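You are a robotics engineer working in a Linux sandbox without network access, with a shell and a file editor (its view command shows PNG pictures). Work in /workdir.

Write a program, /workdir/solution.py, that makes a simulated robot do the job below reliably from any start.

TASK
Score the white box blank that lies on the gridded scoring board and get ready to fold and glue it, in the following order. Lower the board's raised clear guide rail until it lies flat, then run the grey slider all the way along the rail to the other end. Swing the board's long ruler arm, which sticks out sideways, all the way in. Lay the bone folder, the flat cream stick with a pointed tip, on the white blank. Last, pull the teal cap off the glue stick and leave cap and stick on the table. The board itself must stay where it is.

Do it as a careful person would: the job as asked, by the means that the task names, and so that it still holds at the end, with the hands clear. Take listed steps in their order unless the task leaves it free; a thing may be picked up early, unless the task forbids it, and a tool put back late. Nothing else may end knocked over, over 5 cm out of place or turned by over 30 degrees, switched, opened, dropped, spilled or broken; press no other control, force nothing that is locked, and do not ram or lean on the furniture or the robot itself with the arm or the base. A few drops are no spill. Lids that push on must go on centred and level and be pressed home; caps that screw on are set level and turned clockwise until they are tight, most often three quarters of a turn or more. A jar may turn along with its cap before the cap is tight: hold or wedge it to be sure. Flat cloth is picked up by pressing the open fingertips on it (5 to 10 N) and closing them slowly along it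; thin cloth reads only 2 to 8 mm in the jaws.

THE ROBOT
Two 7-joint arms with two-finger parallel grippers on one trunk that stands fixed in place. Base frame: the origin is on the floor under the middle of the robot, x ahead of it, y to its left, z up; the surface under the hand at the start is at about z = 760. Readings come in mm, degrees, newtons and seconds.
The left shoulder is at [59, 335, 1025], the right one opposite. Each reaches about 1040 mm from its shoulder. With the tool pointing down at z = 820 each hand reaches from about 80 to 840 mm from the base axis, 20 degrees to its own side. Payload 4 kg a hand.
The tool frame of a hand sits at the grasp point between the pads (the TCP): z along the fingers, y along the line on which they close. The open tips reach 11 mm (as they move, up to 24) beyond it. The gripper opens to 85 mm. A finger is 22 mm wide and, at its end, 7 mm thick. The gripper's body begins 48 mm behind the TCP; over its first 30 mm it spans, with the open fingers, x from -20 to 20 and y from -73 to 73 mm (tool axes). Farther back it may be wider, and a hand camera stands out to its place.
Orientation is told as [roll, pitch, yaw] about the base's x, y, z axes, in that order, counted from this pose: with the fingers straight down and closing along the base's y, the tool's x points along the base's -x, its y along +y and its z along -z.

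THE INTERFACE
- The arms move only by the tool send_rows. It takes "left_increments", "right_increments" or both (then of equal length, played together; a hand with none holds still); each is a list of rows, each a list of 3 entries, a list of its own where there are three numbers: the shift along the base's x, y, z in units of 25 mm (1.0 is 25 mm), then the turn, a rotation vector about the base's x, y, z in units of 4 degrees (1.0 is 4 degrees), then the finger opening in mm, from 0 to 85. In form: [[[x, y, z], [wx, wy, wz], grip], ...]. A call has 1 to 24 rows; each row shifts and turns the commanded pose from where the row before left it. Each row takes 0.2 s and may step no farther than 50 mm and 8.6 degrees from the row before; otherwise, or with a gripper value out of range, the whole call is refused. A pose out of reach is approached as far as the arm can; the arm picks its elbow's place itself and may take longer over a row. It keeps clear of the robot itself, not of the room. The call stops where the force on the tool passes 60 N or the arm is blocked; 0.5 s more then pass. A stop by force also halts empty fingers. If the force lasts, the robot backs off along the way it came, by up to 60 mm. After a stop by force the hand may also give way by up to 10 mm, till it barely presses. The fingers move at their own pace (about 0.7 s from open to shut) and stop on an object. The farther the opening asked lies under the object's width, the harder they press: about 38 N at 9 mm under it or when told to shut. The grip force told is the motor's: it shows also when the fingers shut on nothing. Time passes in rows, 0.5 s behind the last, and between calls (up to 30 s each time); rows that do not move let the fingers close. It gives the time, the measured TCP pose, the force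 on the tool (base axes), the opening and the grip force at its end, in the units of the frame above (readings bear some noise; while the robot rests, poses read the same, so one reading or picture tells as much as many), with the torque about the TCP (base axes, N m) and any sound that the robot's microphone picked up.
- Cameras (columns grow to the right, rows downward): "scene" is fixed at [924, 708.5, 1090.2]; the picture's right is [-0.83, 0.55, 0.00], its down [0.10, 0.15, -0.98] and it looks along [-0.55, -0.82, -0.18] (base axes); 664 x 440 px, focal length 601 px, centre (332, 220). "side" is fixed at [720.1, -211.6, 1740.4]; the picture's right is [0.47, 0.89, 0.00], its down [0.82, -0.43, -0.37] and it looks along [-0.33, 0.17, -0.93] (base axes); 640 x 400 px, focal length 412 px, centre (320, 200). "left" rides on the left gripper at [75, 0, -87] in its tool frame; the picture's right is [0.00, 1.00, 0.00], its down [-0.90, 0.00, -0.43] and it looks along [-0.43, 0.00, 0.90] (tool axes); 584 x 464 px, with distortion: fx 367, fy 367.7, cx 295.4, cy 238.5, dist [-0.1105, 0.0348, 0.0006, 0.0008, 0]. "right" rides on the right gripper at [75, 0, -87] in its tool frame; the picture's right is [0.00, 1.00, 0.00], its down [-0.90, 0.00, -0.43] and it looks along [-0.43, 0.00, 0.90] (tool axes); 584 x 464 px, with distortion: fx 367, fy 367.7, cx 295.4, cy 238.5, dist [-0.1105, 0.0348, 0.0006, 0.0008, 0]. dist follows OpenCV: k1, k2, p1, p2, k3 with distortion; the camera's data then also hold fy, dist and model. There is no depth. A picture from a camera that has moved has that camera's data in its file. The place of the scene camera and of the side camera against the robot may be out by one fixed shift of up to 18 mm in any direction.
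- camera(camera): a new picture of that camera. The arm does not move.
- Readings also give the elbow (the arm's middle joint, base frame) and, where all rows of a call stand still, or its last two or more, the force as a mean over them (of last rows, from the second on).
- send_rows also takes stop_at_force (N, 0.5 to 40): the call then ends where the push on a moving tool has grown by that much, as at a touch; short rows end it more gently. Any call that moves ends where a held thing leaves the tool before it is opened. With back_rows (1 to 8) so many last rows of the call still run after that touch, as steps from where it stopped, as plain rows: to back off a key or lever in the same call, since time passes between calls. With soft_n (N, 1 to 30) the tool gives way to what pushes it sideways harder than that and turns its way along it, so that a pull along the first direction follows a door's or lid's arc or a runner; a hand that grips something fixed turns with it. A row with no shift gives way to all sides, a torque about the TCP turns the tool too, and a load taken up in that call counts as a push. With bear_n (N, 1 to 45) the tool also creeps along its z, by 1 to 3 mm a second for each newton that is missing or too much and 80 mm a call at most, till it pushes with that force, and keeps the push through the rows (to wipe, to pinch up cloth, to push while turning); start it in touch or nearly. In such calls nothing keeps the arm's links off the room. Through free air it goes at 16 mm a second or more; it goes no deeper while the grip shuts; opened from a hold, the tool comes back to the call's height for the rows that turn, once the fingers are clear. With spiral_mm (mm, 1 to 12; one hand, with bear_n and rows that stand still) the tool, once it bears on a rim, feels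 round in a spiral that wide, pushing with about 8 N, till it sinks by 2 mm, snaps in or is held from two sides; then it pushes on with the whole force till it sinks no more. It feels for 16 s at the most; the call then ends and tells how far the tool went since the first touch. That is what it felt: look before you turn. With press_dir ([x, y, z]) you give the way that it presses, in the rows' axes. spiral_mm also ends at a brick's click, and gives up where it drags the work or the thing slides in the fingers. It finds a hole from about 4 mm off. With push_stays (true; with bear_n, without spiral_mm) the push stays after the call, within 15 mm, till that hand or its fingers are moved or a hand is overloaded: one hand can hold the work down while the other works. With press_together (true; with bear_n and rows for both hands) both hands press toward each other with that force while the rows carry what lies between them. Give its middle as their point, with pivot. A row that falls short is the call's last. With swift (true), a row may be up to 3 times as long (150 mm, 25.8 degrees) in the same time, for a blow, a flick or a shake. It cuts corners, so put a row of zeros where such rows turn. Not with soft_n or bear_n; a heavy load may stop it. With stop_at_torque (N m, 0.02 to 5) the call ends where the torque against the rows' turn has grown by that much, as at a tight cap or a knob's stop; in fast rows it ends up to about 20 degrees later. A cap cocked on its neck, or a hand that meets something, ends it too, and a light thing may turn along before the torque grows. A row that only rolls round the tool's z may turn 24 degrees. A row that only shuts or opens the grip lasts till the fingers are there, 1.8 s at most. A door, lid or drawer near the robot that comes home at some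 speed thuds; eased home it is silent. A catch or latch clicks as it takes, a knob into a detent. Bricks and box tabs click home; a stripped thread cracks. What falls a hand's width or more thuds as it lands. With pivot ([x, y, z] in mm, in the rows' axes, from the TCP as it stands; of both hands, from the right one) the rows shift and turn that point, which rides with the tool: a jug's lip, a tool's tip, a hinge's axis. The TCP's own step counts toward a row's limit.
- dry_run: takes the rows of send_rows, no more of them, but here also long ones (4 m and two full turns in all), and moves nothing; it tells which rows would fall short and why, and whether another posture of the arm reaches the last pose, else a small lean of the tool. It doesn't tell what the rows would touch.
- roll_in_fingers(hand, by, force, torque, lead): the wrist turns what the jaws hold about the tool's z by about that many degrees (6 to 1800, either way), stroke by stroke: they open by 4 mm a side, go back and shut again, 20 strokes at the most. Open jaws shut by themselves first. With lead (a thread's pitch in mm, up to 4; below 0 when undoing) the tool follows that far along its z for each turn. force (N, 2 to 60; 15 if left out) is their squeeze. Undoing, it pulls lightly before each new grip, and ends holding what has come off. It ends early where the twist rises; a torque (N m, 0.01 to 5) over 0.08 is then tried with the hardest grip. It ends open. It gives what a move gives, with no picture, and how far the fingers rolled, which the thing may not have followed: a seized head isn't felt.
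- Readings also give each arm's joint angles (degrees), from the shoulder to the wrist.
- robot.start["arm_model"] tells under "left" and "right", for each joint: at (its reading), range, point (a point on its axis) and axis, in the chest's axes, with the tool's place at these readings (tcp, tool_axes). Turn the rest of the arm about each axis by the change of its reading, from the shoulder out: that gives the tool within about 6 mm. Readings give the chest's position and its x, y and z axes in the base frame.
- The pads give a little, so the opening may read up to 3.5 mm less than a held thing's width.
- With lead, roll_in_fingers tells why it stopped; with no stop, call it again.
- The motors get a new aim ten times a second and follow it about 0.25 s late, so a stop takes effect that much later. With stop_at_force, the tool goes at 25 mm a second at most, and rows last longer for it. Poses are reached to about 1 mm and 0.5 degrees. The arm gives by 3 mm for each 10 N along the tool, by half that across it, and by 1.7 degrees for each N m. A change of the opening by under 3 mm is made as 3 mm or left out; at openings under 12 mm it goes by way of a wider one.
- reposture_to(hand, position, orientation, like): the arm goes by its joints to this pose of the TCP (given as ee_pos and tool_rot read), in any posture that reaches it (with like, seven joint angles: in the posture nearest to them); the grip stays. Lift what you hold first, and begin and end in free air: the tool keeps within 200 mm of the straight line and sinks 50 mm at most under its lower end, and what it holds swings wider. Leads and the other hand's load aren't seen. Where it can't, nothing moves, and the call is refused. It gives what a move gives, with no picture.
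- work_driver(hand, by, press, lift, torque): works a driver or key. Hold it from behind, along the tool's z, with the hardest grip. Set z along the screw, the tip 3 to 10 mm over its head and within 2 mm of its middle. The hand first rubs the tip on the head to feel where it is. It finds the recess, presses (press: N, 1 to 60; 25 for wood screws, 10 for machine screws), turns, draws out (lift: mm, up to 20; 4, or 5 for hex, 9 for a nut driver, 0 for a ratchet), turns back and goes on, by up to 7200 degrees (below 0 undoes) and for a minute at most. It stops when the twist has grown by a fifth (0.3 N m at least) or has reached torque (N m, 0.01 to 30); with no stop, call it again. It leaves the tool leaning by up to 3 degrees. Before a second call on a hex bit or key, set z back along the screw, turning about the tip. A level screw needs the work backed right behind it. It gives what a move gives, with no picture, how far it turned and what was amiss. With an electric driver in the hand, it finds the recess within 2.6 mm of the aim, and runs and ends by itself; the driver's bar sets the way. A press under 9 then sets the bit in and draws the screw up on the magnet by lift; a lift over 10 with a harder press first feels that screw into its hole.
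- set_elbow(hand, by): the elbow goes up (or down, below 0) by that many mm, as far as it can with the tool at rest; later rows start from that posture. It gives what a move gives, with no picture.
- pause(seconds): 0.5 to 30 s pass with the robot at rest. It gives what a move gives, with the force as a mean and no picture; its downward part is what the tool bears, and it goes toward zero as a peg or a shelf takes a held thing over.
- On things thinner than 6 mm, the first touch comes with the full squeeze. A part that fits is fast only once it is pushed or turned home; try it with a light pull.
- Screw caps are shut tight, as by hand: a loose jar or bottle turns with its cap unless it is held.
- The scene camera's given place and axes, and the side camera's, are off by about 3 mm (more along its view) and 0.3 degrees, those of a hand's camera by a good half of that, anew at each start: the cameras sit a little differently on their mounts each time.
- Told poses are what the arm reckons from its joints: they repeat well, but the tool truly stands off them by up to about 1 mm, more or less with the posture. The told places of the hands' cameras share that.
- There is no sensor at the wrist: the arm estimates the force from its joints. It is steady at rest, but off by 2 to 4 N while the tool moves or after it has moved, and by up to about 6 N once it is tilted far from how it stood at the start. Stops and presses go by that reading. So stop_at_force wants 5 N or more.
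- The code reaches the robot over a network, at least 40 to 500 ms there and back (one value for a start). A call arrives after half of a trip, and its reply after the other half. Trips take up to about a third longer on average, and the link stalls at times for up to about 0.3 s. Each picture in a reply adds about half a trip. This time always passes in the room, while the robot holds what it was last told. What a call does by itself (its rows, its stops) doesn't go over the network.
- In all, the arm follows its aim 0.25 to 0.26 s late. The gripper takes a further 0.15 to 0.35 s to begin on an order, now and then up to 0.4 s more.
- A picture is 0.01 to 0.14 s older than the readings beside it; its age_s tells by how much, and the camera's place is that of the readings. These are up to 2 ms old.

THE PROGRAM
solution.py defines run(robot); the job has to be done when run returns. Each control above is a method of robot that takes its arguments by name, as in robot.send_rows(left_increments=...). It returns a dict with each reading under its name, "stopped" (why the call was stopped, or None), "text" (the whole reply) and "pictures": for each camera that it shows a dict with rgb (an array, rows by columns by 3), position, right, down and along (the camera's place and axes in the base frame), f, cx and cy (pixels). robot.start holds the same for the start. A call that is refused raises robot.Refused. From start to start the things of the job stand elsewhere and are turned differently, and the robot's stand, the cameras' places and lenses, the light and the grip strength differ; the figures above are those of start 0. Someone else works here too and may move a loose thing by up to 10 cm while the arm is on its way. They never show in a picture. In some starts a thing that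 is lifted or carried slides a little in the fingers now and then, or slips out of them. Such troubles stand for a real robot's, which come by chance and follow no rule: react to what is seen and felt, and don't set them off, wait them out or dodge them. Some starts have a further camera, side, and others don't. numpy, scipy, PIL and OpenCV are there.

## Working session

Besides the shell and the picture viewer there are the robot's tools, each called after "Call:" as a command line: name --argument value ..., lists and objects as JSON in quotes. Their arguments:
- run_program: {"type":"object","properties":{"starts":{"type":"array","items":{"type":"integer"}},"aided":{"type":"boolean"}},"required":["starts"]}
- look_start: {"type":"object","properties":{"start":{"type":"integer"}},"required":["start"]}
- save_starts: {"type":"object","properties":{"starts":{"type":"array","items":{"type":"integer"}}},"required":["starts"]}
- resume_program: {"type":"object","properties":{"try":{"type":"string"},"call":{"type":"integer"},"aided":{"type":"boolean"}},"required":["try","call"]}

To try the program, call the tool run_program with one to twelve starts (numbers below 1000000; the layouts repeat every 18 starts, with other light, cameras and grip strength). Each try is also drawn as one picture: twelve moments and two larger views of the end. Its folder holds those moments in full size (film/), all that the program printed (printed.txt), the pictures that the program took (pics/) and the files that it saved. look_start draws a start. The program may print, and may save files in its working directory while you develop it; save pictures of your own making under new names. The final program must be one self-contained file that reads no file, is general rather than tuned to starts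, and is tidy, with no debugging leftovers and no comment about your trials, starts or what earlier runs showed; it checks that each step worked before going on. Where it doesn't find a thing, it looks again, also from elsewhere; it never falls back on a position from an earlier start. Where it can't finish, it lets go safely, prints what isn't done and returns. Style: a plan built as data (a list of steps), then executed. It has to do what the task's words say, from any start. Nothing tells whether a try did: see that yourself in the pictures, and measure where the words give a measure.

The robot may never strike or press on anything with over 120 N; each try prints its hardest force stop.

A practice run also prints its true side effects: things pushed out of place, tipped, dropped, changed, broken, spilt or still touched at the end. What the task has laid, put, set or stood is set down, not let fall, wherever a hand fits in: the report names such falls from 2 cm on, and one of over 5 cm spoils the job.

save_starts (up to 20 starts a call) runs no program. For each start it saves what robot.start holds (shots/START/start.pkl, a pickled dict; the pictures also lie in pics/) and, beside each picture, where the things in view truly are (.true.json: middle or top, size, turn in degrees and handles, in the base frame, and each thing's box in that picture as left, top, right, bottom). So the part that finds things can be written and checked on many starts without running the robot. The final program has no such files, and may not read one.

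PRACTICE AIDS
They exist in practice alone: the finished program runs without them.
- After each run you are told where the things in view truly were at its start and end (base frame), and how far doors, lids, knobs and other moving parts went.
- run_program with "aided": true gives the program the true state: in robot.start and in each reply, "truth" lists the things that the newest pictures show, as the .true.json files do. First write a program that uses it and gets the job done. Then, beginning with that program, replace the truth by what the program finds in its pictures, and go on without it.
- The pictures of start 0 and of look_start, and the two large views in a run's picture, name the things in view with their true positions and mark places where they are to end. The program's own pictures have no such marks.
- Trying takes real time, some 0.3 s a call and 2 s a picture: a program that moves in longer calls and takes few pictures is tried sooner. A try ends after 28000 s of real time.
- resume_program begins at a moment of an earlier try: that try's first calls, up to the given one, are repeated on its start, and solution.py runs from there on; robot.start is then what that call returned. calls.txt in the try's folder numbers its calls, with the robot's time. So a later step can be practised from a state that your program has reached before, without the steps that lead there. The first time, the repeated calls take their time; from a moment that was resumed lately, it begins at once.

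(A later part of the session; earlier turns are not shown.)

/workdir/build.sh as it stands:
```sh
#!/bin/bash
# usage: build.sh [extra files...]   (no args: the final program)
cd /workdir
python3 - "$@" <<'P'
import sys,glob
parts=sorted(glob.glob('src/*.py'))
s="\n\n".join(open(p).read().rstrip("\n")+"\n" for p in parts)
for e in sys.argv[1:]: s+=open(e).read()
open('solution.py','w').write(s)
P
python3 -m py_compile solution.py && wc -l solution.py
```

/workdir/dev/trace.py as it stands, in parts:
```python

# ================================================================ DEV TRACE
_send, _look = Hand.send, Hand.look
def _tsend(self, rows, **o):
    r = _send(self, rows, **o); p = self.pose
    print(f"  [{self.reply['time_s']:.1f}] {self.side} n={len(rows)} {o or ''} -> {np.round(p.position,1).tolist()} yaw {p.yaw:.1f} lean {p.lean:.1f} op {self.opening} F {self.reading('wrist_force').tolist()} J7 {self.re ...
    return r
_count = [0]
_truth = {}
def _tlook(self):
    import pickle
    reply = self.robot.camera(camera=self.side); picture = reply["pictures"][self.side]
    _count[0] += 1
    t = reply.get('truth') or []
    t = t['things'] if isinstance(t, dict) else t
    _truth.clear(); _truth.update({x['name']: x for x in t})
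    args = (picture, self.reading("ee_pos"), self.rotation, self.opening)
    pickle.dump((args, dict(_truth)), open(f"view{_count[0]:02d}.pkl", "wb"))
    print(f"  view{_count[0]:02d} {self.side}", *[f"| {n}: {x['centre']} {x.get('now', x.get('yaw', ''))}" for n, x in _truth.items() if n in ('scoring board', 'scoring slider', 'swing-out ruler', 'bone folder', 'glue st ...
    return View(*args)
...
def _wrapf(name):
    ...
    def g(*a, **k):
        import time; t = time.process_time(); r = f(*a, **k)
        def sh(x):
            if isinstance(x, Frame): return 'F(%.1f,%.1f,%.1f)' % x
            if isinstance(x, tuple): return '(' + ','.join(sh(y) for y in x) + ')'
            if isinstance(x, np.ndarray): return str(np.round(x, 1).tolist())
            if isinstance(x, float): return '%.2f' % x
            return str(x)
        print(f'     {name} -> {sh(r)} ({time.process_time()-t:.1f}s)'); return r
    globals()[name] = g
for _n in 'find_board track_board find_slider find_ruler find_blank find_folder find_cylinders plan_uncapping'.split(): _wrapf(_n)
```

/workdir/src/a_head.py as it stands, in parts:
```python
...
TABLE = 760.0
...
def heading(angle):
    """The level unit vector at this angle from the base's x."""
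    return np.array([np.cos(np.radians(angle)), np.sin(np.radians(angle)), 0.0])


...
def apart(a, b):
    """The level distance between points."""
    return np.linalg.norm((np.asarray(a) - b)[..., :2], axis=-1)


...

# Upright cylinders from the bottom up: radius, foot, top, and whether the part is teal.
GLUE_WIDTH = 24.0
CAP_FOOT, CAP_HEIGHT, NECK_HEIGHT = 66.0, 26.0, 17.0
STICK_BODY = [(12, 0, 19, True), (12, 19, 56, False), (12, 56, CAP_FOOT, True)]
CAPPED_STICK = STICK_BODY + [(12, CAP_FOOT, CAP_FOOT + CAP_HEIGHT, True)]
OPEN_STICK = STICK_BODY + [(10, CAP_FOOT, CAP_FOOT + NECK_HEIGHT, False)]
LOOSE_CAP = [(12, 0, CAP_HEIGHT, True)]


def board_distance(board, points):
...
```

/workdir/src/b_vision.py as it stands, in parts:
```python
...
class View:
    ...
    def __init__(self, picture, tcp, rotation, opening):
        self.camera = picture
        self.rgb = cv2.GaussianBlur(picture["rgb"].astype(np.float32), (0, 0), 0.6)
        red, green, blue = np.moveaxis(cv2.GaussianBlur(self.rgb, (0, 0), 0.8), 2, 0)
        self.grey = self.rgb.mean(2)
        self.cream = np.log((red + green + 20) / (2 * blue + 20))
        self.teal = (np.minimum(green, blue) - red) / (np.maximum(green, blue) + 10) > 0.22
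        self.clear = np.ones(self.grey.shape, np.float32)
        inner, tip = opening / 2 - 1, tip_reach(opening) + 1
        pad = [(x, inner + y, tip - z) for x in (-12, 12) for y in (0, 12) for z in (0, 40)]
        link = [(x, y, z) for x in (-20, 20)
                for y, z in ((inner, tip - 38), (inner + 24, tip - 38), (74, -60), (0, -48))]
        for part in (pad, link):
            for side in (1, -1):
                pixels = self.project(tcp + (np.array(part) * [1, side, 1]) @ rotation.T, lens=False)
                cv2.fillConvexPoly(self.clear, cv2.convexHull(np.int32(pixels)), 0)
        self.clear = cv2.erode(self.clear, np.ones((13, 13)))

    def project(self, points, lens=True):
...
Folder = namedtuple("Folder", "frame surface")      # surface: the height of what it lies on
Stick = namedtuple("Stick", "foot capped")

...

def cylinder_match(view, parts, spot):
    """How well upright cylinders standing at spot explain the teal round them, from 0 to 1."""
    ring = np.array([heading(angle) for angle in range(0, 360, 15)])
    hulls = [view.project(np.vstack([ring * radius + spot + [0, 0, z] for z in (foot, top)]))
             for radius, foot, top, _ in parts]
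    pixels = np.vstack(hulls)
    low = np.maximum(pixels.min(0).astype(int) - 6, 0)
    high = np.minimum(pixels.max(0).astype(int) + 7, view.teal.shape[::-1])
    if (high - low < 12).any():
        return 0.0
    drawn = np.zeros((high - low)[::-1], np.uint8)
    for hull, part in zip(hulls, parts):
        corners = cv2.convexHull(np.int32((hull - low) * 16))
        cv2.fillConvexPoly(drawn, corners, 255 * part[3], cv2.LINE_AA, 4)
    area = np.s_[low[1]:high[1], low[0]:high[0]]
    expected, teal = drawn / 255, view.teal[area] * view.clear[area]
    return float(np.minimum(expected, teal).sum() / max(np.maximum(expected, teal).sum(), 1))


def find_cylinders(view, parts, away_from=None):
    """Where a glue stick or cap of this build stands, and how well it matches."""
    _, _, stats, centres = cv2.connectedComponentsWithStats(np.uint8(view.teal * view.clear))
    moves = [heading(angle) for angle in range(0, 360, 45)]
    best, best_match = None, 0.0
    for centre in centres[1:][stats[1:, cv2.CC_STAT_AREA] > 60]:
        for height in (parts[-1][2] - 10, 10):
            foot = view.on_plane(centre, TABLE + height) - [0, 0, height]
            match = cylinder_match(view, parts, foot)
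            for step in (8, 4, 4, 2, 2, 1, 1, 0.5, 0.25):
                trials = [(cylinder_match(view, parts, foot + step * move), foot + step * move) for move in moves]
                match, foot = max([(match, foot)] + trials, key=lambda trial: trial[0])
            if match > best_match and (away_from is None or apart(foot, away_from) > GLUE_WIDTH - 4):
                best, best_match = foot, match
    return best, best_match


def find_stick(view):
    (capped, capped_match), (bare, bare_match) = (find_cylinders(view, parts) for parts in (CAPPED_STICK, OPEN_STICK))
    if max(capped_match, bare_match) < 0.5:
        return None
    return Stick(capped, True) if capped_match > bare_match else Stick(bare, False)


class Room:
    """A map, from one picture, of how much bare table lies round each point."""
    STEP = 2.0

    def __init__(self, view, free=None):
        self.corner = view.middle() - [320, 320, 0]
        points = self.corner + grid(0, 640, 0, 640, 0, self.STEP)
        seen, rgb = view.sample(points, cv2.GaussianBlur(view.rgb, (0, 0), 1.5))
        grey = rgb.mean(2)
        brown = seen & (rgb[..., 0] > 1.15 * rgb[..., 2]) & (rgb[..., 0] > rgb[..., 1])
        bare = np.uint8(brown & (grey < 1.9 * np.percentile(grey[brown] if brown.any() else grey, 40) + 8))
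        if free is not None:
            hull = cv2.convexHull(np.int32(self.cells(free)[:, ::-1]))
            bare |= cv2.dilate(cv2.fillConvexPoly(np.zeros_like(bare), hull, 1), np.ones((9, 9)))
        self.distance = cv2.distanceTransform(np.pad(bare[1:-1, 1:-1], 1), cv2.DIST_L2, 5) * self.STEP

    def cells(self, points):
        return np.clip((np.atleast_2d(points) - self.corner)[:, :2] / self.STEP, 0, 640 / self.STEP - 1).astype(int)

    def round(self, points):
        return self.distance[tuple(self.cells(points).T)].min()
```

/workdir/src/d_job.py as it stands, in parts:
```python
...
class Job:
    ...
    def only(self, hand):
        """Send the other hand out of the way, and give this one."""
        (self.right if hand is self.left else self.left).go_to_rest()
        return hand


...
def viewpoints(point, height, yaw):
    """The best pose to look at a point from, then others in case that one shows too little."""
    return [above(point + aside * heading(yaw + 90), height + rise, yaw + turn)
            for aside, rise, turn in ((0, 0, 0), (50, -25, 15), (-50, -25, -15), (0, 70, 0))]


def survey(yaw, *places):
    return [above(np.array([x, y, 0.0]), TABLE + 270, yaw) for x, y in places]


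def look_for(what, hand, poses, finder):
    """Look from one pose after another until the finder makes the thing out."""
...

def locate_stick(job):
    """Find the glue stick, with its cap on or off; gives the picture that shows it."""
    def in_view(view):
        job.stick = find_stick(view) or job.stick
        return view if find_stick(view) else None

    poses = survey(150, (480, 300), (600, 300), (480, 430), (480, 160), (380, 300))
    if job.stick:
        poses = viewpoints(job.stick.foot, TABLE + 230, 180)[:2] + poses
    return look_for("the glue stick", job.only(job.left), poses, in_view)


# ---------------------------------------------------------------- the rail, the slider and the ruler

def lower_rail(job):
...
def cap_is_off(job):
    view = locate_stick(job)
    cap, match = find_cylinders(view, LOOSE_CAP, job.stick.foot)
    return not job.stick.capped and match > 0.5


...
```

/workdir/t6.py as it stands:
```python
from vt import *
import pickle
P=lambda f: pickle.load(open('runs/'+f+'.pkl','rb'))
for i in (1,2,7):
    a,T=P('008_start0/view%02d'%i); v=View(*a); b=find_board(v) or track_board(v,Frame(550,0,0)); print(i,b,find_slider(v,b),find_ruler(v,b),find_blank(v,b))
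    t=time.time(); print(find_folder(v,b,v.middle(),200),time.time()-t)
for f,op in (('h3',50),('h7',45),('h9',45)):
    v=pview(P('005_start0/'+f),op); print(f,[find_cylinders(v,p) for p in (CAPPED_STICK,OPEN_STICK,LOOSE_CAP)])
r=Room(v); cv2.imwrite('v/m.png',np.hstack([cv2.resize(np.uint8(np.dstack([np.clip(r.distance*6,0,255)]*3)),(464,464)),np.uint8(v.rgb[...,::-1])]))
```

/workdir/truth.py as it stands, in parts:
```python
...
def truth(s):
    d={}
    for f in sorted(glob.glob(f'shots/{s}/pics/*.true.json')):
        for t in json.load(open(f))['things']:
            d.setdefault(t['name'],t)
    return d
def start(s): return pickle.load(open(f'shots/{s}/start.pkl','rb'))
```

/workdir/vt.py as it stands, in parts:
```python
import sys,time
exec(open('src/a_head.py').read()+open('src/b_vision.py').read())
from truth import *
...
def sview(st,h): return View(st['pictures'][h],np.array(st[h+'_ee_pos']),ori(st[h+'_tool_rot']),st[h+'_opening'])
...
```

View /workdir/v/m.png

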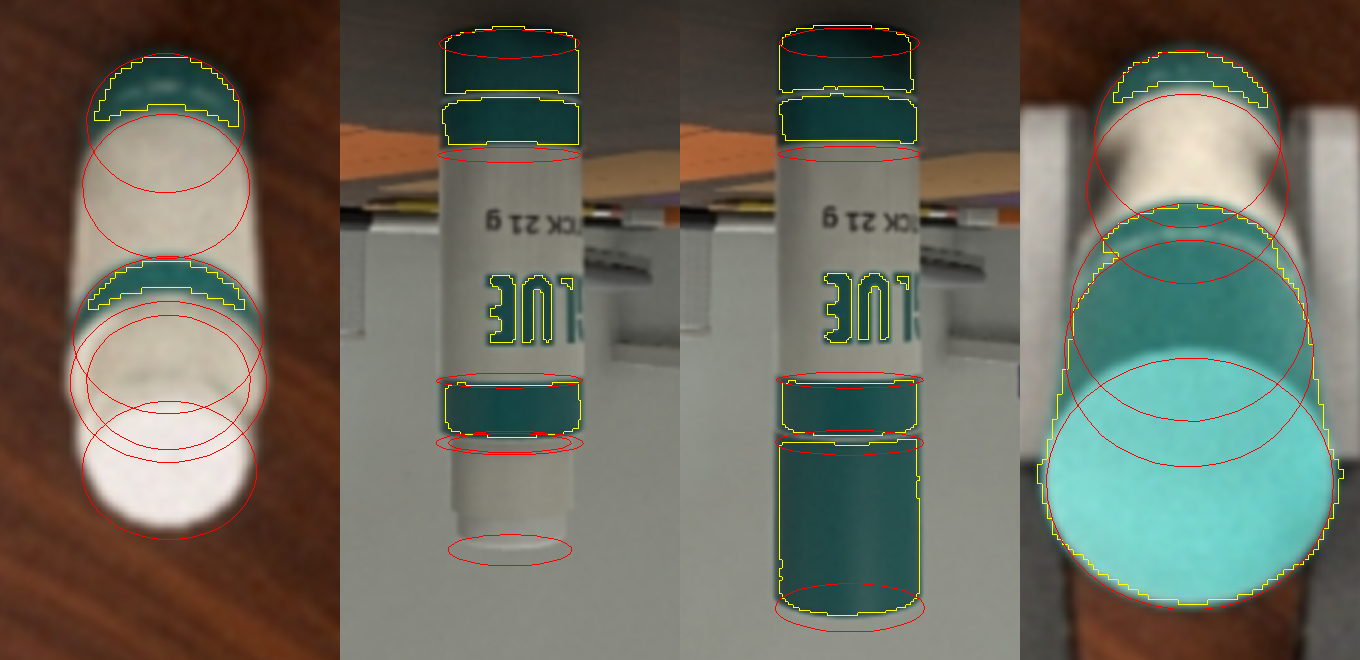

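```bash
cd /workdir && python3 - <<'E'
s=open('src/b_vision.py').read()
old=s[s.index("def cylinder_match"):s.index("def find_cylinders")]
s=s.replace(old,'''def cylinder_match(view, parts, foot):
    """How well upright cylinders standing at foot explain the teal and the white there, from 0 to 1."""
    hulls = [view.project(np.vstack([RING * radius + foot + [0, 0, z] for z in (bottom, top)]))
             for radius, bottom, top, _ in parts]
    pixels = np.vstack(hulls)
    low = np.maximum(pixels.min(0).astype(int) - 6, 0)
    high = np.minimum(pixels.max(0).astype(int) + 7, view.teal.shape[::-1])
    if (high - low < 12).any():
        return 0.0
    drawn = np.zeros((*(high - low)[::-1], 3), np.uint8)
    for hull, (*_, is_teal) in zip(hulls, parts):
        corners = cv2.convexHull(np.int32((hull - low) * 16))
        cv2.fillConvexPoly(drawn, corners, (255, 0, 0) if is_teal else (0, 255, 0), cv2.LINE_AA, 4)
    area = np.s_[low[1]:high[1], low[0]:high[0]]
    teal, white, clear = drawn[..., 0] / 255, drawn[..., 1] / 255, view.clear[area]
    found = view.teal[area] * clear
    teal_match = np.minimum(teal, found).sum() / max(np.maximum(teal, found).sum(), 1)
    white_match = ((white * view.white[area] * clear).sum() + 10) / (white.sum() + 10)
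    return float(np.sqrt(teal_match) * white_match)


''')
s=s.replace('''        self.clear = np.ones(''','''        self.white = (blue > 0.55 * red) & (self.grey > 40) & ~self.teal
        self.clear = np.ones(''')
s=s.replace("(np.maximum(green, blue) + 10) > 0.22","(np.maximum(green, blue) + 10) > 0.18")
s=s.replace("if max(capped_match, bare_match) < 0.5:","if max(capped_match, bare_match) < 0.55:")
open('src/b_vision.py','w').write(s)
s=open('src/a_head.py').read()
s=s.replace("OPEN_STICK = STICK_BODY + [(10, CAP_FOOT, CAP_FOOT + NECK_HEIGHT, False)]","OPEN_STICK = STICK_BODY + [(12, CAP_FOOT - 1, CAP_FOOT, False), (10, CAP_FOOT, CAP_FOOT + NECK_HEIGHT, False)]")
s=s.replace("STICK_BODY = [(12, 0, 19, True), (12, 19, 56, False)","STICK_BODY = [(12, 0, 18, True), (12, 18, 56, False)")
s=s.replace("LOOSE_CAP = [(12, 0, CAP_HEIGHT, True)]\n","LOOSE_CAP = [(12, 0, CAP_HEIGHT, True)]\nRING = np.array([heading(angle) for angle in range(0, 360, 15)])\n")
s=s.replace("radius, foot, top, and","radius, bottom, top, and")
open('src/a_head.py','w').write(s)
E
sed -i 's/and match > 0.5$/and match > 0.7/' src/d_job.py
python3 t6.py | tail -3; cat > t8.py <<'E'
from vt import *
for s in range(18):
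    st=start(s); T=truth(s); v=sview(st,'left'); c=np.array(T['glue stick']['centre'])
    r=[find_cylinders(v,p) for p in (CAPPED_STICK,OPEN_STICK)]
    v=sview(st,'right'); r+=[find_cylinders(v,p) for p in (CAPPED_STICK,OPEN_STICK,LOOSE_CAP)]
    print(s,[(None if g is None else np.round((g-c)[:2]).tolist(),round(m,2)) for g,m in r])
E
python3 t8.py; ./build.sh dev/trace.py
```

```text
h3 [(array([484.64296667, 279.4321448 , 760.        ]), 0.956516871905241), (array([469.81975128, 247.11877739, 760.        ]), 0.2740667915033412), (array([456.23145296, 251.13411767, 760.        ]), 0.8173458335699159)]
h7 [(array([484.73033271, 279.89877725, 760.        ]), 0.3819200449383679), (array([484.98033271, 280.19167046, 760.        ]), 0.7894649073807052), (array([543.123577  , 319.79417944, 760.        ]), 0.9773349959506566)]
h9 [(array([484.57418014, 279.75221462, 760.        ]), 0.37767750354677343), (array([484.92773353, 280.25221462, 760.        ]), 0.7731678711294897), (array([543.15833259, 320.04222091, 760.        ]), 0.9755279917962087)]
0 [([0.0, 2.0], 0.9), ([1.0, 3.0], 0.13), (None, 0.0), (None, 0.0), (None, 0.0)]
1 [([-1.0, 1.0], 0.92), ([-1.0, 2.0], 0.07), (None, 0.0), (None, 0.0), (None, 0.0)]
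2 [([-0.0, 1.0], 0.89), ([2.0, 3.0], 0.07), (None, 0.0), (None, 0.0), (None, 0.0)]
3 [([-0.0, -2.0], 0.94), ([-0.0, -0.0], 0.02), (None, 0.0), (None, 0.0), (None, 0.0)]
4 [([-1.0, 1.0], 0.93), ([-0.0, 2.0], 0.11), (None, 0.0), (None, 0.0), (None, 0.0)]
5 [([2.0, 0.0], 0.9), ([4.0, 1.0], 0.12), (None, 0.0), (None, 0.0), (None, 0.0)]
6 [([1.0, -1.0], 0.88), ([2.0, 0.0], 0.07), (None, 0.0), (None, 0.0), (None, 0.0)]
7 [([-1.0, -1.0], 0.94), ([-0.0, -1.0], 0.17), (None, 0.0), (None, 0.0), (None, 0.0)]
8 [([0.0, 1.0], 0.9), ([1.0, 2.0], 0.12), (None, 0.0), (None, 0.0), (None, 0.0)]
9 [([-1.0, 1.0], 0.93), ([-1.0, 2.0], 0.06), (None, 0.0), (None, 0.0), (None, 0.0)]
10 [([2.0, -2.0], 0.91), ([2.0, -2.0], 0.1), (None, 0.0), (None, 0.0), (None, 0.0)]
11 [([-1.0, -1.0], 0.88), ([0.0, 0.0], 0.13), (None, 0.0), (None, 0.0), (None, 0.0)]
12 [([2.0, -1.0], 0.9), ([3.0, -1.0], 0.15), (None, 0.0), (None, 0.0), (None, 0.0)]
13 [([-2.0, 4.0], 0.89), ([-1.0, 5.0], 0.12), (None, 0.0), (None, 0.0), (None, 0.0)]
14 [([-1.0, 2.0], 0.91), ([-1.0, 2.0], 0.15), (None, 0.0), (None, 0.0), (None, 0.0)]
15 [([2.0, 2.0], 0.88), ([2.0, 2.0], 0.1), (None, 0.0), (None, 0.0), (None, 0.0)]
16 [([-2.0, -1.0], 0.95), ([-2.0, -1.0], 0.07), (None, 0.0), (None, 0.0), (None, 0.0)]
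17 [([1.0, 4.0], 0.94), ([1.0, 5.0], 0.14), (None, 0.0), (None, 0.0), (None, 0.0)]
1043 solution.py
```

Call:
run_program --starts '[0,16]' --aided true

```text
start 0: the program ran to its end; ended at 242 s after 108 calls; force stops 0; side effects: none; picture: runs/009_start0/film.png
truly, at the start (base frame, mm): clear guide rail middle [552.0, 115.0, 813.0], turned to 91.0 degrees (shut 0.0, open 92.0); scoring slider middle [708.0, 120.0, 823.0], slid to 0.0 (shut 0.0, open 305.0); swing-out ruler middle [404.0, -195.0, 773.0], turned to 0.0 degrees (shut 88.0, open 0.0); bone folder middle [494.0, -271.0, 763.0], turned -17.0 degrees; white box blank middle [560.0, 20.0, 779.0], its own corners [[451.0, 78.0, 779.0], [453.0, -43.0, 779.0], [669.0, -38.0, 779.0], [667.0, 82.0, 779.0]], 100% lying open; glue stick middle [485.0, 280.0, 801.0], turned -90.0 degrees; glue stick cap middle [485.0, 280.0, 839.0], turned -90.0 degrees; scoring board middle [550.0, 0.0, 774.0], turned -90.0 degrees; scoring button middle [708.0, 127.0, 822.0], slid to -0.0 (shut 0.0, open 2.0); grid sheet middle [748.0, -49.0, 760.0], its own corners [[608.0, 167.0, 760.0], [608.0, -265.0, 760.0], [888.0, -265.0, 760.0], [888.0, 167.0, 760.0]], 100% lying open
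truly, at the end (base frame, mm): clear guide rail middle [552.0, 87.0, 783.0], turned to -0.0 degrees (shut 0.0, open 92.0); scoring slider middle [403.0, 78.0, 787.0], slid to 305.0 (shut 0.0, open 305.0); swing-out ruler middle [492.0, -113.0, 773.0], turned to 88.0 degrees (shut 88.0, open 0.0); bone folder middle [557.0, 14.0, 782.0], turned 2.0 degrees; white box blank middle [560.0, 20.0, 779.0], its own corners [[451.0, 78.0, 779.0], [453.0, -42.0, 779.0], [669.0, -38.0, 779.0], [667.0, 82.0, 779.0]], 100% lying open; glue stick middle [485.0, 279.0, 801.0], turned -90.0 degrees; glue stick cap middle [542.0, 320.0, 773.0], turned -90.0 degrees; pulpboard coaster middle [635.0, -490.0, 761.0], turned -88.0 degrees; note card middle [632.0, -635.0, 760.0], its own corners [[597.0, -570.0, 760.0], [590.0, -697.0, 760.0], [667.0, -701.0, 760.0], [673.0, -574.0, 760.0]], 100% lying open; scored card base middle [710.0, 495.0, 760.0], its own corners [[600.0, 561.0, 761.0], [605.0, 421.0, 761.0], [820.0, 429.0, 761.0], [816.0, 568.0, 761.0]], 100% lying open; rubber stamp middle [722.0, -505.0, 773.0], turned -81.0 degrees; orange box blank middle [715.0, 335.0, 760.0], its own corners [[610.0, 401.0, 761.0], [604.0, 280.0, 761.0], [820.0, 269.0, 761.0], [826.0, 389.0, 761.0]], 100% lying open; rubber stamp middle [707.0, -588.0, 773.0], turned -111.0 degrees; scoring button middle [403.0, 78.0, 795.0], slid to -0.0 (shut 0.0, open 2.0); paper offcut middle [755.0, -371.0, 760.0], its own corners [[691.0, -366.0, 760.0], [729.0, -430.0, 760.0], [819.0, -376.0, 760.0], [781.0, -312.0, 760.0]], 100% lying open; folded scrap paper middle [763.0, -362.0, 763.0], its own corners [[704.0, -339.0, 760.0], [756.0, -425.0, 760.0], [756.0, -424.0, 761.0], [705.0, -339.0, 761.0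]], 51% lying open
truly, parts that move: clear guide rail turns from 0 (shut) to 92 (open) degrees: 91 at the start, -0 to 91 on the way, -0 at the end; scoring slider slides from 0 (shut) to 305 (open) mm: 0 at the start, 0 to 305 on the way, 305 at the end; swing-out ruler turns from 88 (shut) to 0 (open) degrees: 0 at the start, 0 to 88 on the way, 88 at the end; scoring button slides from 0 (shut) to 2 (open) mm: -0 at the start, -0 to -0 on the way, -0 at the end; punch lever turns from 0 (shut) to 8 (open) degrees: -0 at the start, -0 to -0 on the way, -0 at the end; orange ink pad lid turns from 0 (shut) to 150 (open) degrees: -0 at the start, -0 to -0 on the way, -0 at the end
22.5, 760.0],0.01) (0.1s)
     find_cylinders -> ([556.5, 293.1, 760.0],0.11) (0.1s)
     find_cylinders -> ([538.1, 322.5, 760.0],0.01) (0.1s)
  [231.9] left n=4  -> [483.1, 228.7, 965.0] yaw 195.0 lean 0.1 op 85.3 F [-1.8, -0.7, -1.0] J7 -26.2  []
  view20 left | clear guide rail: [552.0, 87.0, 783.0] -0.0 | scoring slider: [403.0, 78.0, 787.0] 305.0 | swing-out ruler: [492.0, -113.0, 773.0] 88.0 | bone folder: [557.0, 14.0, 782.0] 2.0 | glue stick: [485.0, 279.0, 801.0] -90.0 | glue stick cap: [542.0, 320.0, 773.0] -90.0 | scoring button: [403.0, 78.0, 795.0] -0.0 | scoring board: [550.0, 0.0, 774.0] -90.0
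     find_cylinders -> ([545.9, 297.3, 760.0],0.02) (0.1s)
     find_cylinders -> ([540.8, 319.7, 760.0],0.01) (0.1s)
     find_cylinders -> ([545.9, 297.3, 760.0],0.02) (0.1s)
     find_cylinders -> ([540.8, 319.7, 760.0],0.01) (0.1s)
  [235.1] left n=8  -> [493.7, 292.4, 1030.5] yaw 150.1 lean 0.1 op 85.3 F [-1.9, 0.5, -1.5] J7 24.2  []
  view21 left | clear guide rail: [552.0, 87.0, 783.0] -0.0 | scoring slider: [403.0, 78.0, 787.0] 305.0 | swing-out ruler: [492.0, -113.0, 773.0] 88.0 | bone folder: [557.0, 14.0, 782.0] 2.0 | glue stick: [485.0, 279.0, 801.0] -90.0 | glue stick cap: [542.0, 320.0, 773.0] -90.0 | scoring button: [403.0, 78.0, 795.0] -0.0 | scoring board: [550.0, 0.0, 774.0] -90.0
     find_cylinders -> ([543.6, 313.3, 760.0],0.05) (0.1s)
     find_cylinders -> ([539.1, 320.5, 760.0],0.01) (0.1s)
     find_cylinders -> ([543.6, 313.3, 760.0],0.05) (0.1s)
     find_cylinders -> ([539.1, 320.5, 760.0],0.01) (0.1s)
  [238.0] left n=5  -> [612.3, 292.8, 1029.6] yaw 149.7 lean -0.1 op 85.3 F [-2.0, 0.4, -2.1] J7 26.4  []
  view22 left | clear guide rail: [552.0, 87.0, 783.0] -0.0 | scoring slider: [403.0, 78.0, 787.0] 305.0 | swing-out ruler: [492.0, -113.0, 773.0] 88.0 | bone folder: [557.0, 14.0, 782.0] 2.0 | glue stick: [485.0, 279.0, 801.0] -90.0 | glue stick cap: [542.0, 320.0, 773.0] -90.0 | scoring button: [403.0, 78.0, 795.0] -0.0 | scoring board: [550.0, 0.0, 774.0] -90.0
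     find_cylinders -> ([483.8, 278.9, 760.0],0.34) (0.1s)
     find_cylinders -> ([484.5, 278.7, 760.0],0.69) (0.1s)
     find_cylinders -> ([483.8, 278.9, 760.0],0.34) (0.1s)
     find_cylinders -> ([484.5, 278.7, 760.0],0.69) (0.2s)
     find_cylinders -> ([540.8, 319.7, 760.0],0.96) (0.1s)
Done: pull the cap off the glue stick
  [242.0] left n=10  -> [419.4, 429.3, 1019.5] yaw 90.0 lean -0.3 op 85.3 F [-0.1, 0.8, -1.5] J7 103.6  []
Done: take the hands away

start 16: the program ran to its end; ended at 236 s after 113 calls; force stops 0; side effects: none; picture: runs/009_start16/film.png
truly, at the start (base frame, mm): clear guide rail middle [552.0, 115.0, 813.0], turned to 91.0 degrees (shut 0.0, open 92.0); scoring slider middle [708.0, 120.0, 823.0], slid to 0.0 (shut 0.0, open 305.0); swing-out ruler middle [404.0, -195.0, 773.0], turned to 0.0 degrees (shut 88.0, open 0.0); bone folder middle [475.0, -316.0, 763.0], turned 161.0 degrees; white box blank middle [560.0, 20.0, 779.0], its own corners [[451.0, 78.0, 779.0], [453.0, -42.0, 779.0], [669.0, -38.0, 779.0], [667.0, 83.0, 779.0]], 100% lying open; glue stick middle [485.0, 280.0, 801.0], turned -90.0 degrees; glue stick cap middle [485.0, 280.0, 839.0], turned -90.0 degrees; scoring button middle [708.0, 128.0, 822.0], slid to -0.0 (shut 0.0, open 2.0); scoring board middle [550.0, 0.0, 774.0], turned -90.0 degrees; orange box blank middle [715.0, 335.0, 760.0], its own corners [[610.0, 401.0, 761.0], [604.0, 280.0, 761.0], [820.0, 269.0, 761.0], [826.0, 390.0, 761.0]], 100% lying open; grid sheet middle [748.0, -49.0, 760.0], its own corners [[608.0, 167.0, 760.0], [608.0, -265.0, 760.0], [888.0, -265.0, 760.0], [888.0, 167.0, 760.0]], 100% lying open; scored card base middle [710.0, 495.0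, 760.0], its own corners [[600.0, 561.0, 761.0], [605.0, 421.0, 761.0], [820.0, 429.0, 761.0], [815.0, 569.0, 761.0]], 100% lying open
truly, at the end (base frame, mm): clear guide rail middle [551.0, 88.0, 783.0], turned to -0.0 degrees (shut 0.0, open 92.0); scoring slider middle [403.0, 78.0, 787.0], slid to 305.0 (shut 0.0, open 305.0); swing-out ruler middle [492.0, -112.0, 773.0], turned to 88.0 degrees (shut 88.0, open 0.0); bone folder middle [564.0, 11.0, 782.0], turned -178.0 degrees; white box blank middle [560.0, 20.0, 779.0], its own corners [[450.0, 78.0, 779.0], [453.0, -43.0, 779.0], [669.0, -38.0, 779.0], [666.0, 83.0, 779.0]], 100% lying open; glue stick middle [485.0, 279.0, 801.0], turned -90.0 degrees; glue stick cap middle [541.0, 321.0, 773.0], turned -90.0 degrees; pulpboard coaster middle [635.0, -490.0, 761.0], turned -88.0 degrees; note card middle [632.0, -635.0, 760.0], its own corners [[597.0, -570.0, 760.0], [591.0, -696.0, 760.0], [667.0, -700.0, 760.0], [673.0, -574.0, 760.0]], 100% lying open; scored card base middle [710.0, 495.0, 760.0], its own corners [[600.0, 561.0, 761.0], [605.0, 421.0, 761.0], [820.0, 429.0, 761.0], [815.0, 569.0, 761.0]], 100% lying open; rubber stamp middle [722.0, -505.0, 773.0], turned -81.0 degrees; orange box blank middle [715.0, 335.0, 760.0], its own corners [[610.0, 401.0, 761.0], [604.0, 280.0, 761.0], [820.0, 269.0, 761.0], [826.0, 390.0, 761.0]], 100% lying open; rubber stamp middle [707.0, -588.0, 773.0], turned -111.0 degrees; scoring button middle [403.0, 78.0, 795.0], slid to -0.0 (shut 0.0, open 2.0); paper offcut middle [755.0, -371.0, 760.0], its own corners [[691.0, -366.0, 760.0], [729.0, -430.0, 760.0], [819.0, -376.0, 760.0], [781.0, -312.0, 760.0]], 100% lying open; folded scrap paper middle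 [764.0, -362.0, 763.0], its own corners [[704.0, -339.0, 760.0], [756.0, -425.0, 760.0], [756.0, -424.0, 761.0], [705.0, -339.0, 761.0]], 51% lying open
truly, parts that move: clear guide rail turns from 0 (shut) to 92 (open) degrees: 91 at the start, 0 to 91 on the way, -0 at the end; scoring slider slides from 0 (shut) to 305 (open) mm: 0 at the start, 0 to 305 on the way, 305 at the end; swing-out ruler turns from 88 (shut) to 0 (open) degrees: 0 at the start, 0 to 88 on the way, 88 at the end; scoring button slides from 0 (shut) to 2 (open) mm: -0 at the start, -0 to -0 on the way, -0 at the end; punch lever turns from 0 (shut) to 8 (open) degrees: -0 at the start, -0 to -0 on the way, -0 at the end; orange ink pad lid turns from 0 (shut) to 150 (open) degrees: -0 at the start, -0 to -0 on the way, -0 at the end
787.5] yaw 215.1 lean 0.1 op 24.3 F [-0.5, -0.9, 1.8] J7 -32.6 stopped in row 10 (left hand): the force on the tool changed by as much as was asked; the commanded pose now lies on the row's line, as far along as t []
  [214.6] left n=1  -> [540.5, 319.7, 787.5] yaw 215.1 lean 0.1 op 45.1 F [-0.4, -0.9, 1.4] J7 -32.6  []
  [217.0] left n=8  -> [540.7, 319.5, 945.6] yaw 215.1 lean -0.1 op 45.1 F [1.2, -0.7, 0.3] J7 -33.8  []
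  [218.5] right n=1  -> [477.4, 274.3, 809.8] yaw 35.4 lean 54.9 op 60.0 F [-0.6, 0.0, -0.1] J7 47.1  []
  [220.4] right n=6  -> [430.2, 241.2, 850.7] yaw 35.4 lean 54.9 op 60.0 F [1.4, 0.6, -2.8] J7 44.0  []
  [221.5] right n=2  -> [430.6, 241.4, 910.0] yaw 35.4 lean 54.8 op 60.0 F [0.0, -0.4, -3.0] J7 52.4  []
  [226.4] right n=21  -> [420.0, -430.4, 1019.6] yaw -90.1 lean 0.1 op 85.1 F [-0.3, 1.3, -1.7] J7 102.6  []
  [228.5] left n=7  -> [487.9, 279.2, 989.7] yaw 179.9 lean -0.2 op 85.1 F [0.8, -0.2, -0.1] J7 -7.7  []
  view20 left | clear guide rail: [551.0, 88.0, 783.0] -0.0 | scoring slider: [403.0, 78.0, 787.0] 305.0 | swing-out ruler: [492.0, -112.0, 773.0] 88.0 | bone folder: [564.0, 11.0, 782.0] -178.0 | glue stick: [485.0, 279.0, 801.0] -90.0 | glue stick cap: [541.0, 321.0, 773.0] -90.0 | scoring button: [403.0, 78.0, 795.0] -0.0 | scoring board: [550.0, 0.0, 774.0] -90.0
     find_cylinders -> ([484.0, 278.8, 760.0],0.25) (0.1s)
     find_cylinders -> ([495.1, 278.9, 760.0],0.34) (0.1s)
     find_cylinders -> ([484.0, 278.8, 760.0],0.25) (0.1s)
     find_cylinders -> ([495.1, 278.9, 760.0],0.34) (0.1s)
  [230.8] left n=4  -> [483.0, 229.0, 965.0] yaw 194.9 lean 0.1 op 85.1 F [0.9, 0.1, 0.7] J7 -29.0  []
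  view21 left | clear guide rail: [551.0, 88.0, 783.0] -0.0 | scoring slider: [403.0, 78.0, 787.0] 305.0 | swing-out ruler: [492.0, -112.0, 773.0] 88.0 | bone folder: [564.0, 11.0, 782.0] -178.0 | glue stick: [485.0, 279.0, 801.0] -90.0 | glue stick cap: [541.0, 321.0, 773.0] -90.0 | scoring button: [403.0, 78.0, 795.0] -0.0 | scoring board: [550.0, 0.0, 774.0] -90.0
     find_cylinders -> ([483.8, 279.9, 760.0],0.28) (0.2s)
     find_cylinders -> ([483.8, 279.7, 760.0],0.72) (0.2s)
     find_cylinders -> ([483.8, 279.9, 760.0],0.28) (0.2s)
     find_cylinders -> ([483.8, 279.7, 760.0],0.72) (0.2s)
     find_cylinders -> ([540.2, 321.1, 760.0],0.98) (0.1s)
Done: pull the cap off the glue stick
  [235.8] left n=16  -> [419.8, 430.3, 1020.5] yaw 90.3 lean 0.3 op 85.1 F [-1.2, -1.7, -0.4] J7 102.3  []
Done: take the hands away
```

View /workdir/runs/009_start16/film.png

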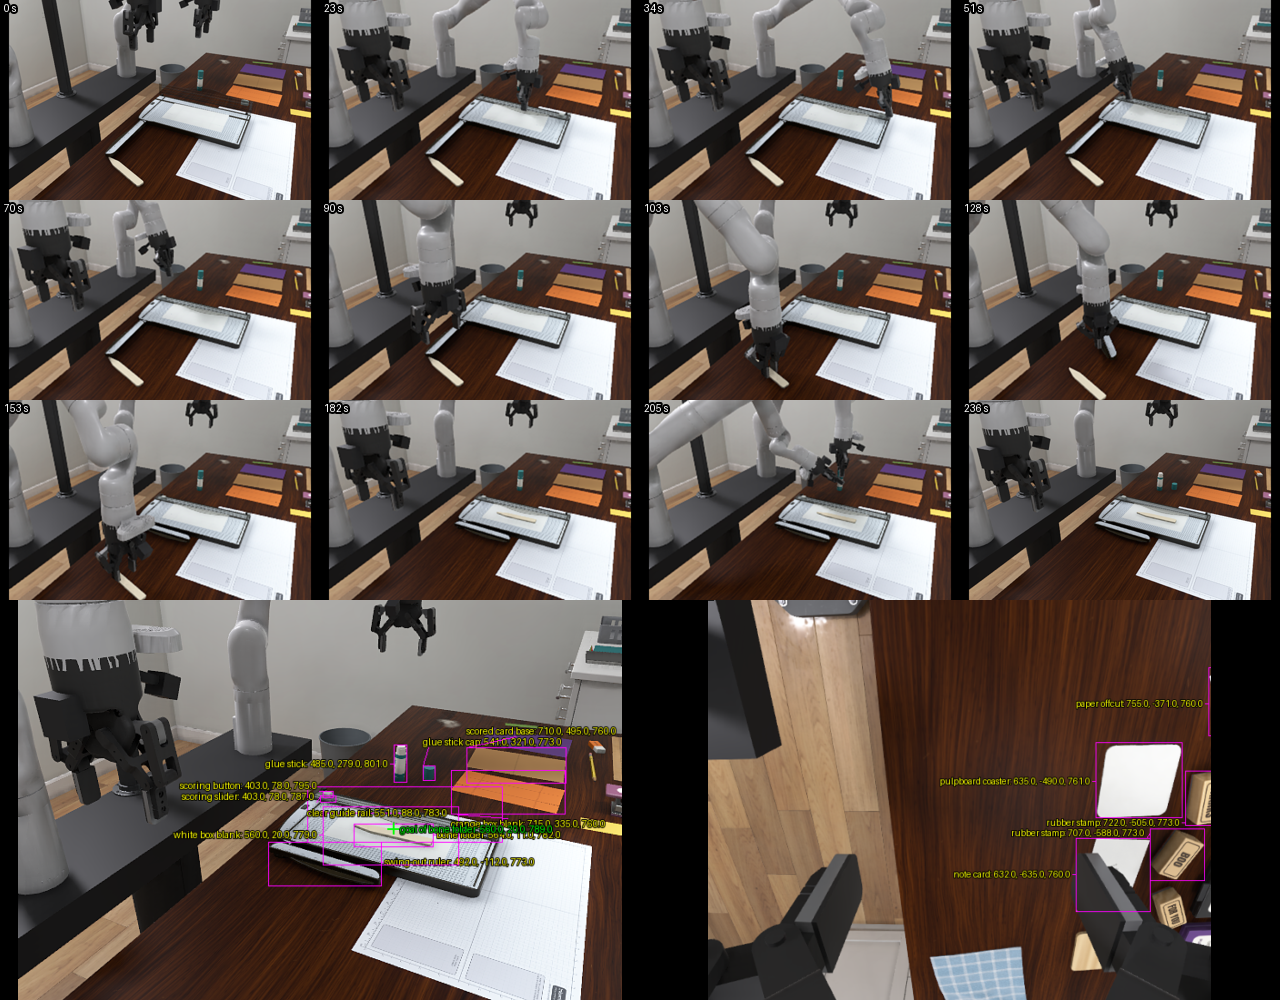

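```bash
cd /workdir && grep -v "^  \[" runs/009_start16/printed.txt | sed -e 's/| clear guide rail[^|]*//; s/| scoring button[^|]*//; s/| glue stick cap[^|]*//; s/scoring //g; s/swing-out //; s/\.0\b//g' | cut -c1-200 | head -70
```

```text
  view01 left | slider: [708, 120, 823] 0 | ruler: [404, -195, 773] 0 | bone folder: [475, -316, 763] 161 | glue stick: [485, 280, 801] -90 | board: [550, 0, 774] -90 
     find_board -> F(550.7,-2,-0) (1.1s)
Done: find the board
  view02 left | slider: [708, 78, 788] 0 | ruler: [404, -195, 773] 0 | bone folder: [475, -316, 763] 161 | glue stick: [485, 280, 801] -90 | board: [550, 0, 774] -90 
     track_board -> F(551.4,-1,-0) (0.1s)
     find_slider -> 156.00 (0.1s)
Done: lower the guide rail
  view03 left | slider: [406, 78, 788] 301.9 | ruler: [404, -195, 773] -0 | bone folder: [475, -316, 763] 161 | glue stick: [485, 280, 801] -90 | board: [550, 0, 774] -90 
     track_board -> F(550.5,-1.8,-0) (0.1s)
     find_slider -> -144.80 (0.1s)
  view04 left | slider: [403, 78, 787] 305 | ruler: [403, -196, 773] -0 | bone folder: [475, -316, 763] 161 | glue stick: [485, 280, 801] -90 | board: [550, 0, 774] -90 
     track_board -> F(550,-1.2,0.1) (0.1s)
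     find_slider -> -147.80 (0.1s)
Done: run the slider to the other end
  view05 right | slider: [403, 78, 787] 305 | ruler: [403, -196, 773] -0 | bone folder: [475, -316, 763] 161 | glue stick: [485, 280, 801] -90 | board: [550, 0, 774] -90 
     track_board -> F(551.8,-2,0.2) (0.1s)
     find_ruler -> -0.70 (0.1s)
  view06 right | slider: [403, 78, 787] 305 | ruler: [403, -196, 773] -0 | bone folder: [475, -316, 763] 161 | glue stick: [485, 280, 801] -90 
     find_folder -> (F(475.8,-316.9,161.3),760.00) (2.2s)
  view07 right | slider: [403, 78, 787] 305 | ruler: [403, -196, 773] -0 | bone folder: [475, -316, 763] 161 | glue stick: [485, 280, 801] -90 
  view08 right | slider: [403, 78, 787] 305 | ruler: [403, -196, 773] -0 | bone folder: [475, -316, 763] 161 | glue stick: [485, 280, 801] -90 | board: [550, 0, 774] -90
     find_folder -> (F(475.9,-314.7,161.1),760.00) (0.9s)
  view09 right | slider: [403, 78, 787] 305 | ruler: [403, -196, 773] -0 | bone folder: [475, -316, 763] 161 | glue stick: [485, 280, 801] -90 | board: [550, 0, 774] -90 
     find_folder -> (F(475.7,-314.7,161.1),760.00) (0.2s)
  view10 right | slider: [403, 78, 787] 305 | ruler: [403, -196, 773] -0 | bone folder: [504, -352, 763] 161 | glue stick: [485, 280, 801] -90 
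     find_folder -> (F(503.7,-352.9,161.2),760.00) (1.5s)
Done: clear the ruler's way
  view11 right | slider: [403, 78, 787] 305 | ruler: [492, -112, 773] 88 | bone folder: [504, -352, 763] 161 | glue stick: [485, 280, 801] -90 | board: [550, 0, 774] -90 
     track_board -> F(552,-1.8,0.2) (0.0s)
     find_ruler -> 88.20 (0.1s)
Done: swing the ruler in
  view12 right | slider: [403, 78, 787] 305 | ruler: [492, -112, 773] 88 | bone folder: [504, -352, 763] 161 | glue stick: [485, 280, 801] -90 | board: [550, 0, 774] -90 
     track_board -> F(553.2,-1,0.2) (0.1s)
     find_blank -> F(561.2,19.1,1.6) (0.2s)
  view13 right | slider: [403, 78, 787] 305 | ruler: [492, -112, 773] 88 | bone folder: [504, -352, 763] 161 | glue stick: [485, 280, 801] -90 | board: [550, 0, 774] -90 
     find_folder -> (F(501.8,-352.9,161.1),760.00) (0.5s)
  view14 right | slider: [403, 78, 787] 305 | ruler: [492, -112, 773] 88 | bone folder: [504, -352, 763] 161 | glue stick: [485, 280, 801] -90 | board: [550, 0, 774] -90 
     find_folder -> (F(501.9,-353.2,161.1),760.00) (0.3s)
  view15 right | slider: [403, 78, 787] 305 | ruler: [492, -112, 773] 88 | bone folder: [564, 11, 782] -178 | glue stick: [485, 280, 801] -90 | board: [550, 0, 774] -90 
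     track_board -> F(553.1,-1,0.2) (0.1s)
     find_blank -> F(561.2,19.1,1.5) (0.2s)
  view16 right | slider: [403, 78, 787] 305 | ruler: [492, -112, 773] 88 | bone folder: [564, 11, 782] -178 | glue stick: [485, 280, 801] -90 | board: [550, 0, 774] -90 
     find_folder -> (F(563.6,10,182.1),779.00) (1.2s)
Done: lay the bone folder on the blank
  view17 left | slider: [403, 78, 787] 305 | ruler: [492, -112, 773] 88 | bone folder: [564, 11, 782] -178 | glue stick: [485, 280, 801] -90 | board: [550, 0, 774] -90
     find_cylinders -> ([483.9, 279.2, 760],0.95) (0.1s)
     find_cylinders -> ([483.5, 279.5, 760],0.07) (0.1s)
     find_cylinders -> ([483.9, 279.2, 760],0.95) (0.1s)
     find_cylinders -> ([483.5, 279.5, 760],0.07) (0.1s)
     plan_uncapping -> (35.32,[541, 319.7, 760]) (0.1s)
  view18 left | slider: [403, 78, 787] 305 | ruler: [492, -112, 773] 88 | bone folder: [564, 11, 782] -178 | glue stick: [485, 280, 801] -90 | board: [550, 0, 774] -90
     find_cylinders -> ([484, 279.2, 760],0.96) (0.1s)
     find_cylinders -> ([483.7, 279.1, 760],0.09) (0.1s)
  view19 left | slider: [403, 78, 787] 305 | ruler: [492, -112, 773] 88 | bone folder: [564, 11, 782] -178 | glue stick: [485, 280, 801] -90 | board: [550, 0, 774] -90
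     find_cylinders -> ([484.1, 279.3, 760],0.96) (0.1s)
     find_cylinders -> ([483.7, 279.2, 760],0.09) (0.1s)
  view20 left | slider: [403, 78, 787] 305 | ruler: [492, -112, 773] 88 | bone folder: [564, 11, 782] -178 | glue stick: [485, 279, 801] -90 | board: [550, 0, 774] -90
     find_cylinders -> ([484, 278.8, 760],0.25) (0.1s)
     find_cylinders -> ([495.1, 278.9, 760],0.34) (0.1s)
     find_cylinders -> ([484, 278.8, 760],0.25) (0.1s)
     find_cylinders -> ([495.1, 278.9, 760],0.34) (0.1s)
  view21 left | slider: [403, 78, 787] 305 | ruler: [492, -112, 773] 88 | bone folder: [564, 11, 782] -178 | glue stick: [485, 279, 801] -90 | board: [550, 0, 774] -90
     find_cylinders -> ([483.8, 279.9, 760],0.28) (0.2s)
     find_cylinders -> ([483.8, 279.7, 760],0.72) (0.2s)
     find_cylinders -> ([483.8, 279.9, 760],0.28) (0.2s)
     find_cylinders -> ([483.8, 279.7, 760],0.72) (0.2s)
     find_cylinders -> ([540.2, 321.1, 760],0.98) (0.1s)
Done: pull the cap off the glue stick
Done: take the hands away
```

```bash
cd /workdir && python3 - <<'E'
s=open('src/b_vision.py').read()
old=s[s.index("def find_stick"):s.index("class Room")]
s=s.replace(old,'''def find_stick(view):
    """The glue stick, either with its cap on or open, and then with the cap if that is in sight."""
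    foot, match = find_cylinders(view, CAPPED_STICK)
    cap, cap_match = find_cylinders(view, LOOSE_CAP)
    if match > max(cap_match, 0.65):
        return Stick(foot, True, None)
    foot, match = find_cylinders(view, OPEN_STICK)
    return Stick(foot, False, cap if cap_match > 0.7 else None) if match > 0.5 else None


''')
s=s.replace('"foot capped")','"foot capped loose_cap")')
s=s.replace("def find_cylinders(view, parts, away_from=None):","def find_cylinders(view, parts):").replace("if match > best_match and (away_from is None or apart(foot, away_from) > GLUE_WIDTH - 4):","if match > best_match:")
open('src/b_vision.py','w').write(s)
s=open('src/d_job.py').read()
old=s[s.index("def locate_stick"):s.index("# ---------------------------------------------------------------- the rail")]
s=s.replace(old,'''def locate_stick(job):
    """Look at the glue stick aslant, so that its bands show; gives the picture that it was found in."""
    def in_view(view):
        found = find_stick(view)
        return found and (found, view)

    poses = survey(180, (590, 290), (690, 290), (590, 430), (590, 150), (480, 290))
    if job.stick:
        poses = viewpoints(job.stick.foot + [100, 0, 0], TABLE + 230, 180)[:3] + poses
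    job.stick, view = look_for("the glue stick", job.only(job.left), poses, in_view)
    return view


''')
s=s.replace('''    view = locate_stick(job)
    cap, match = find_cylinders(view, LOOSE_CAP, job.stick.foot)
    return not job.stick.capped and match > 0.7
''','''    locate_stick(job)
    return job.stick.loose_cap is not None
''')
open('src/d_job.py','w').write(s)
s=open('dev/trace.py').read()
s=s.replace("# ================================================================ DEV TRACE\n",'''# ================================================================ DEV TRACE
import builtins as _b
def _log(*a):
    with open('log.txt', 'a') as f: _b.print(*a, file=f)
def print(*a):
    _log('>>', *a)
    if not str(a[0]).startswith('Done'): _b.print(*a)
''')
s=s.replace('    print(f"','    _log(f"').replace("        print(f'     {name}","        _log(f'     {name}")
s=s.replace('''f"| {n}: {x['centre']} {x.get('now', x.get('yaw', ''))}"''','''f"|{n.split()[-1]} {[int(c) for c in x['centre']]} {x.get('now', x.get('yaw', ''))}{' tilt %s' % x['tilt'] if x.get('tilt') else ''}"''').replace("for n, x in _truth.items() if","for n, x in sorted(_truth.items()) if").replace(", 'clear guide rail', 'scoring button')",")")
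s=s.replace("find_folder find_cylinders","find_folder find_cylinders find_stick")
s=s.replace("(r or '')[:150]","(r or '').replace('the force on the tool changed by as much as was asked', 'TOUCH').split('; the commanded')[0]")
open('dev/trace.py','w').write(s)
E
./build.sh dev/trace.py
```

```text
1052 solution.py
```

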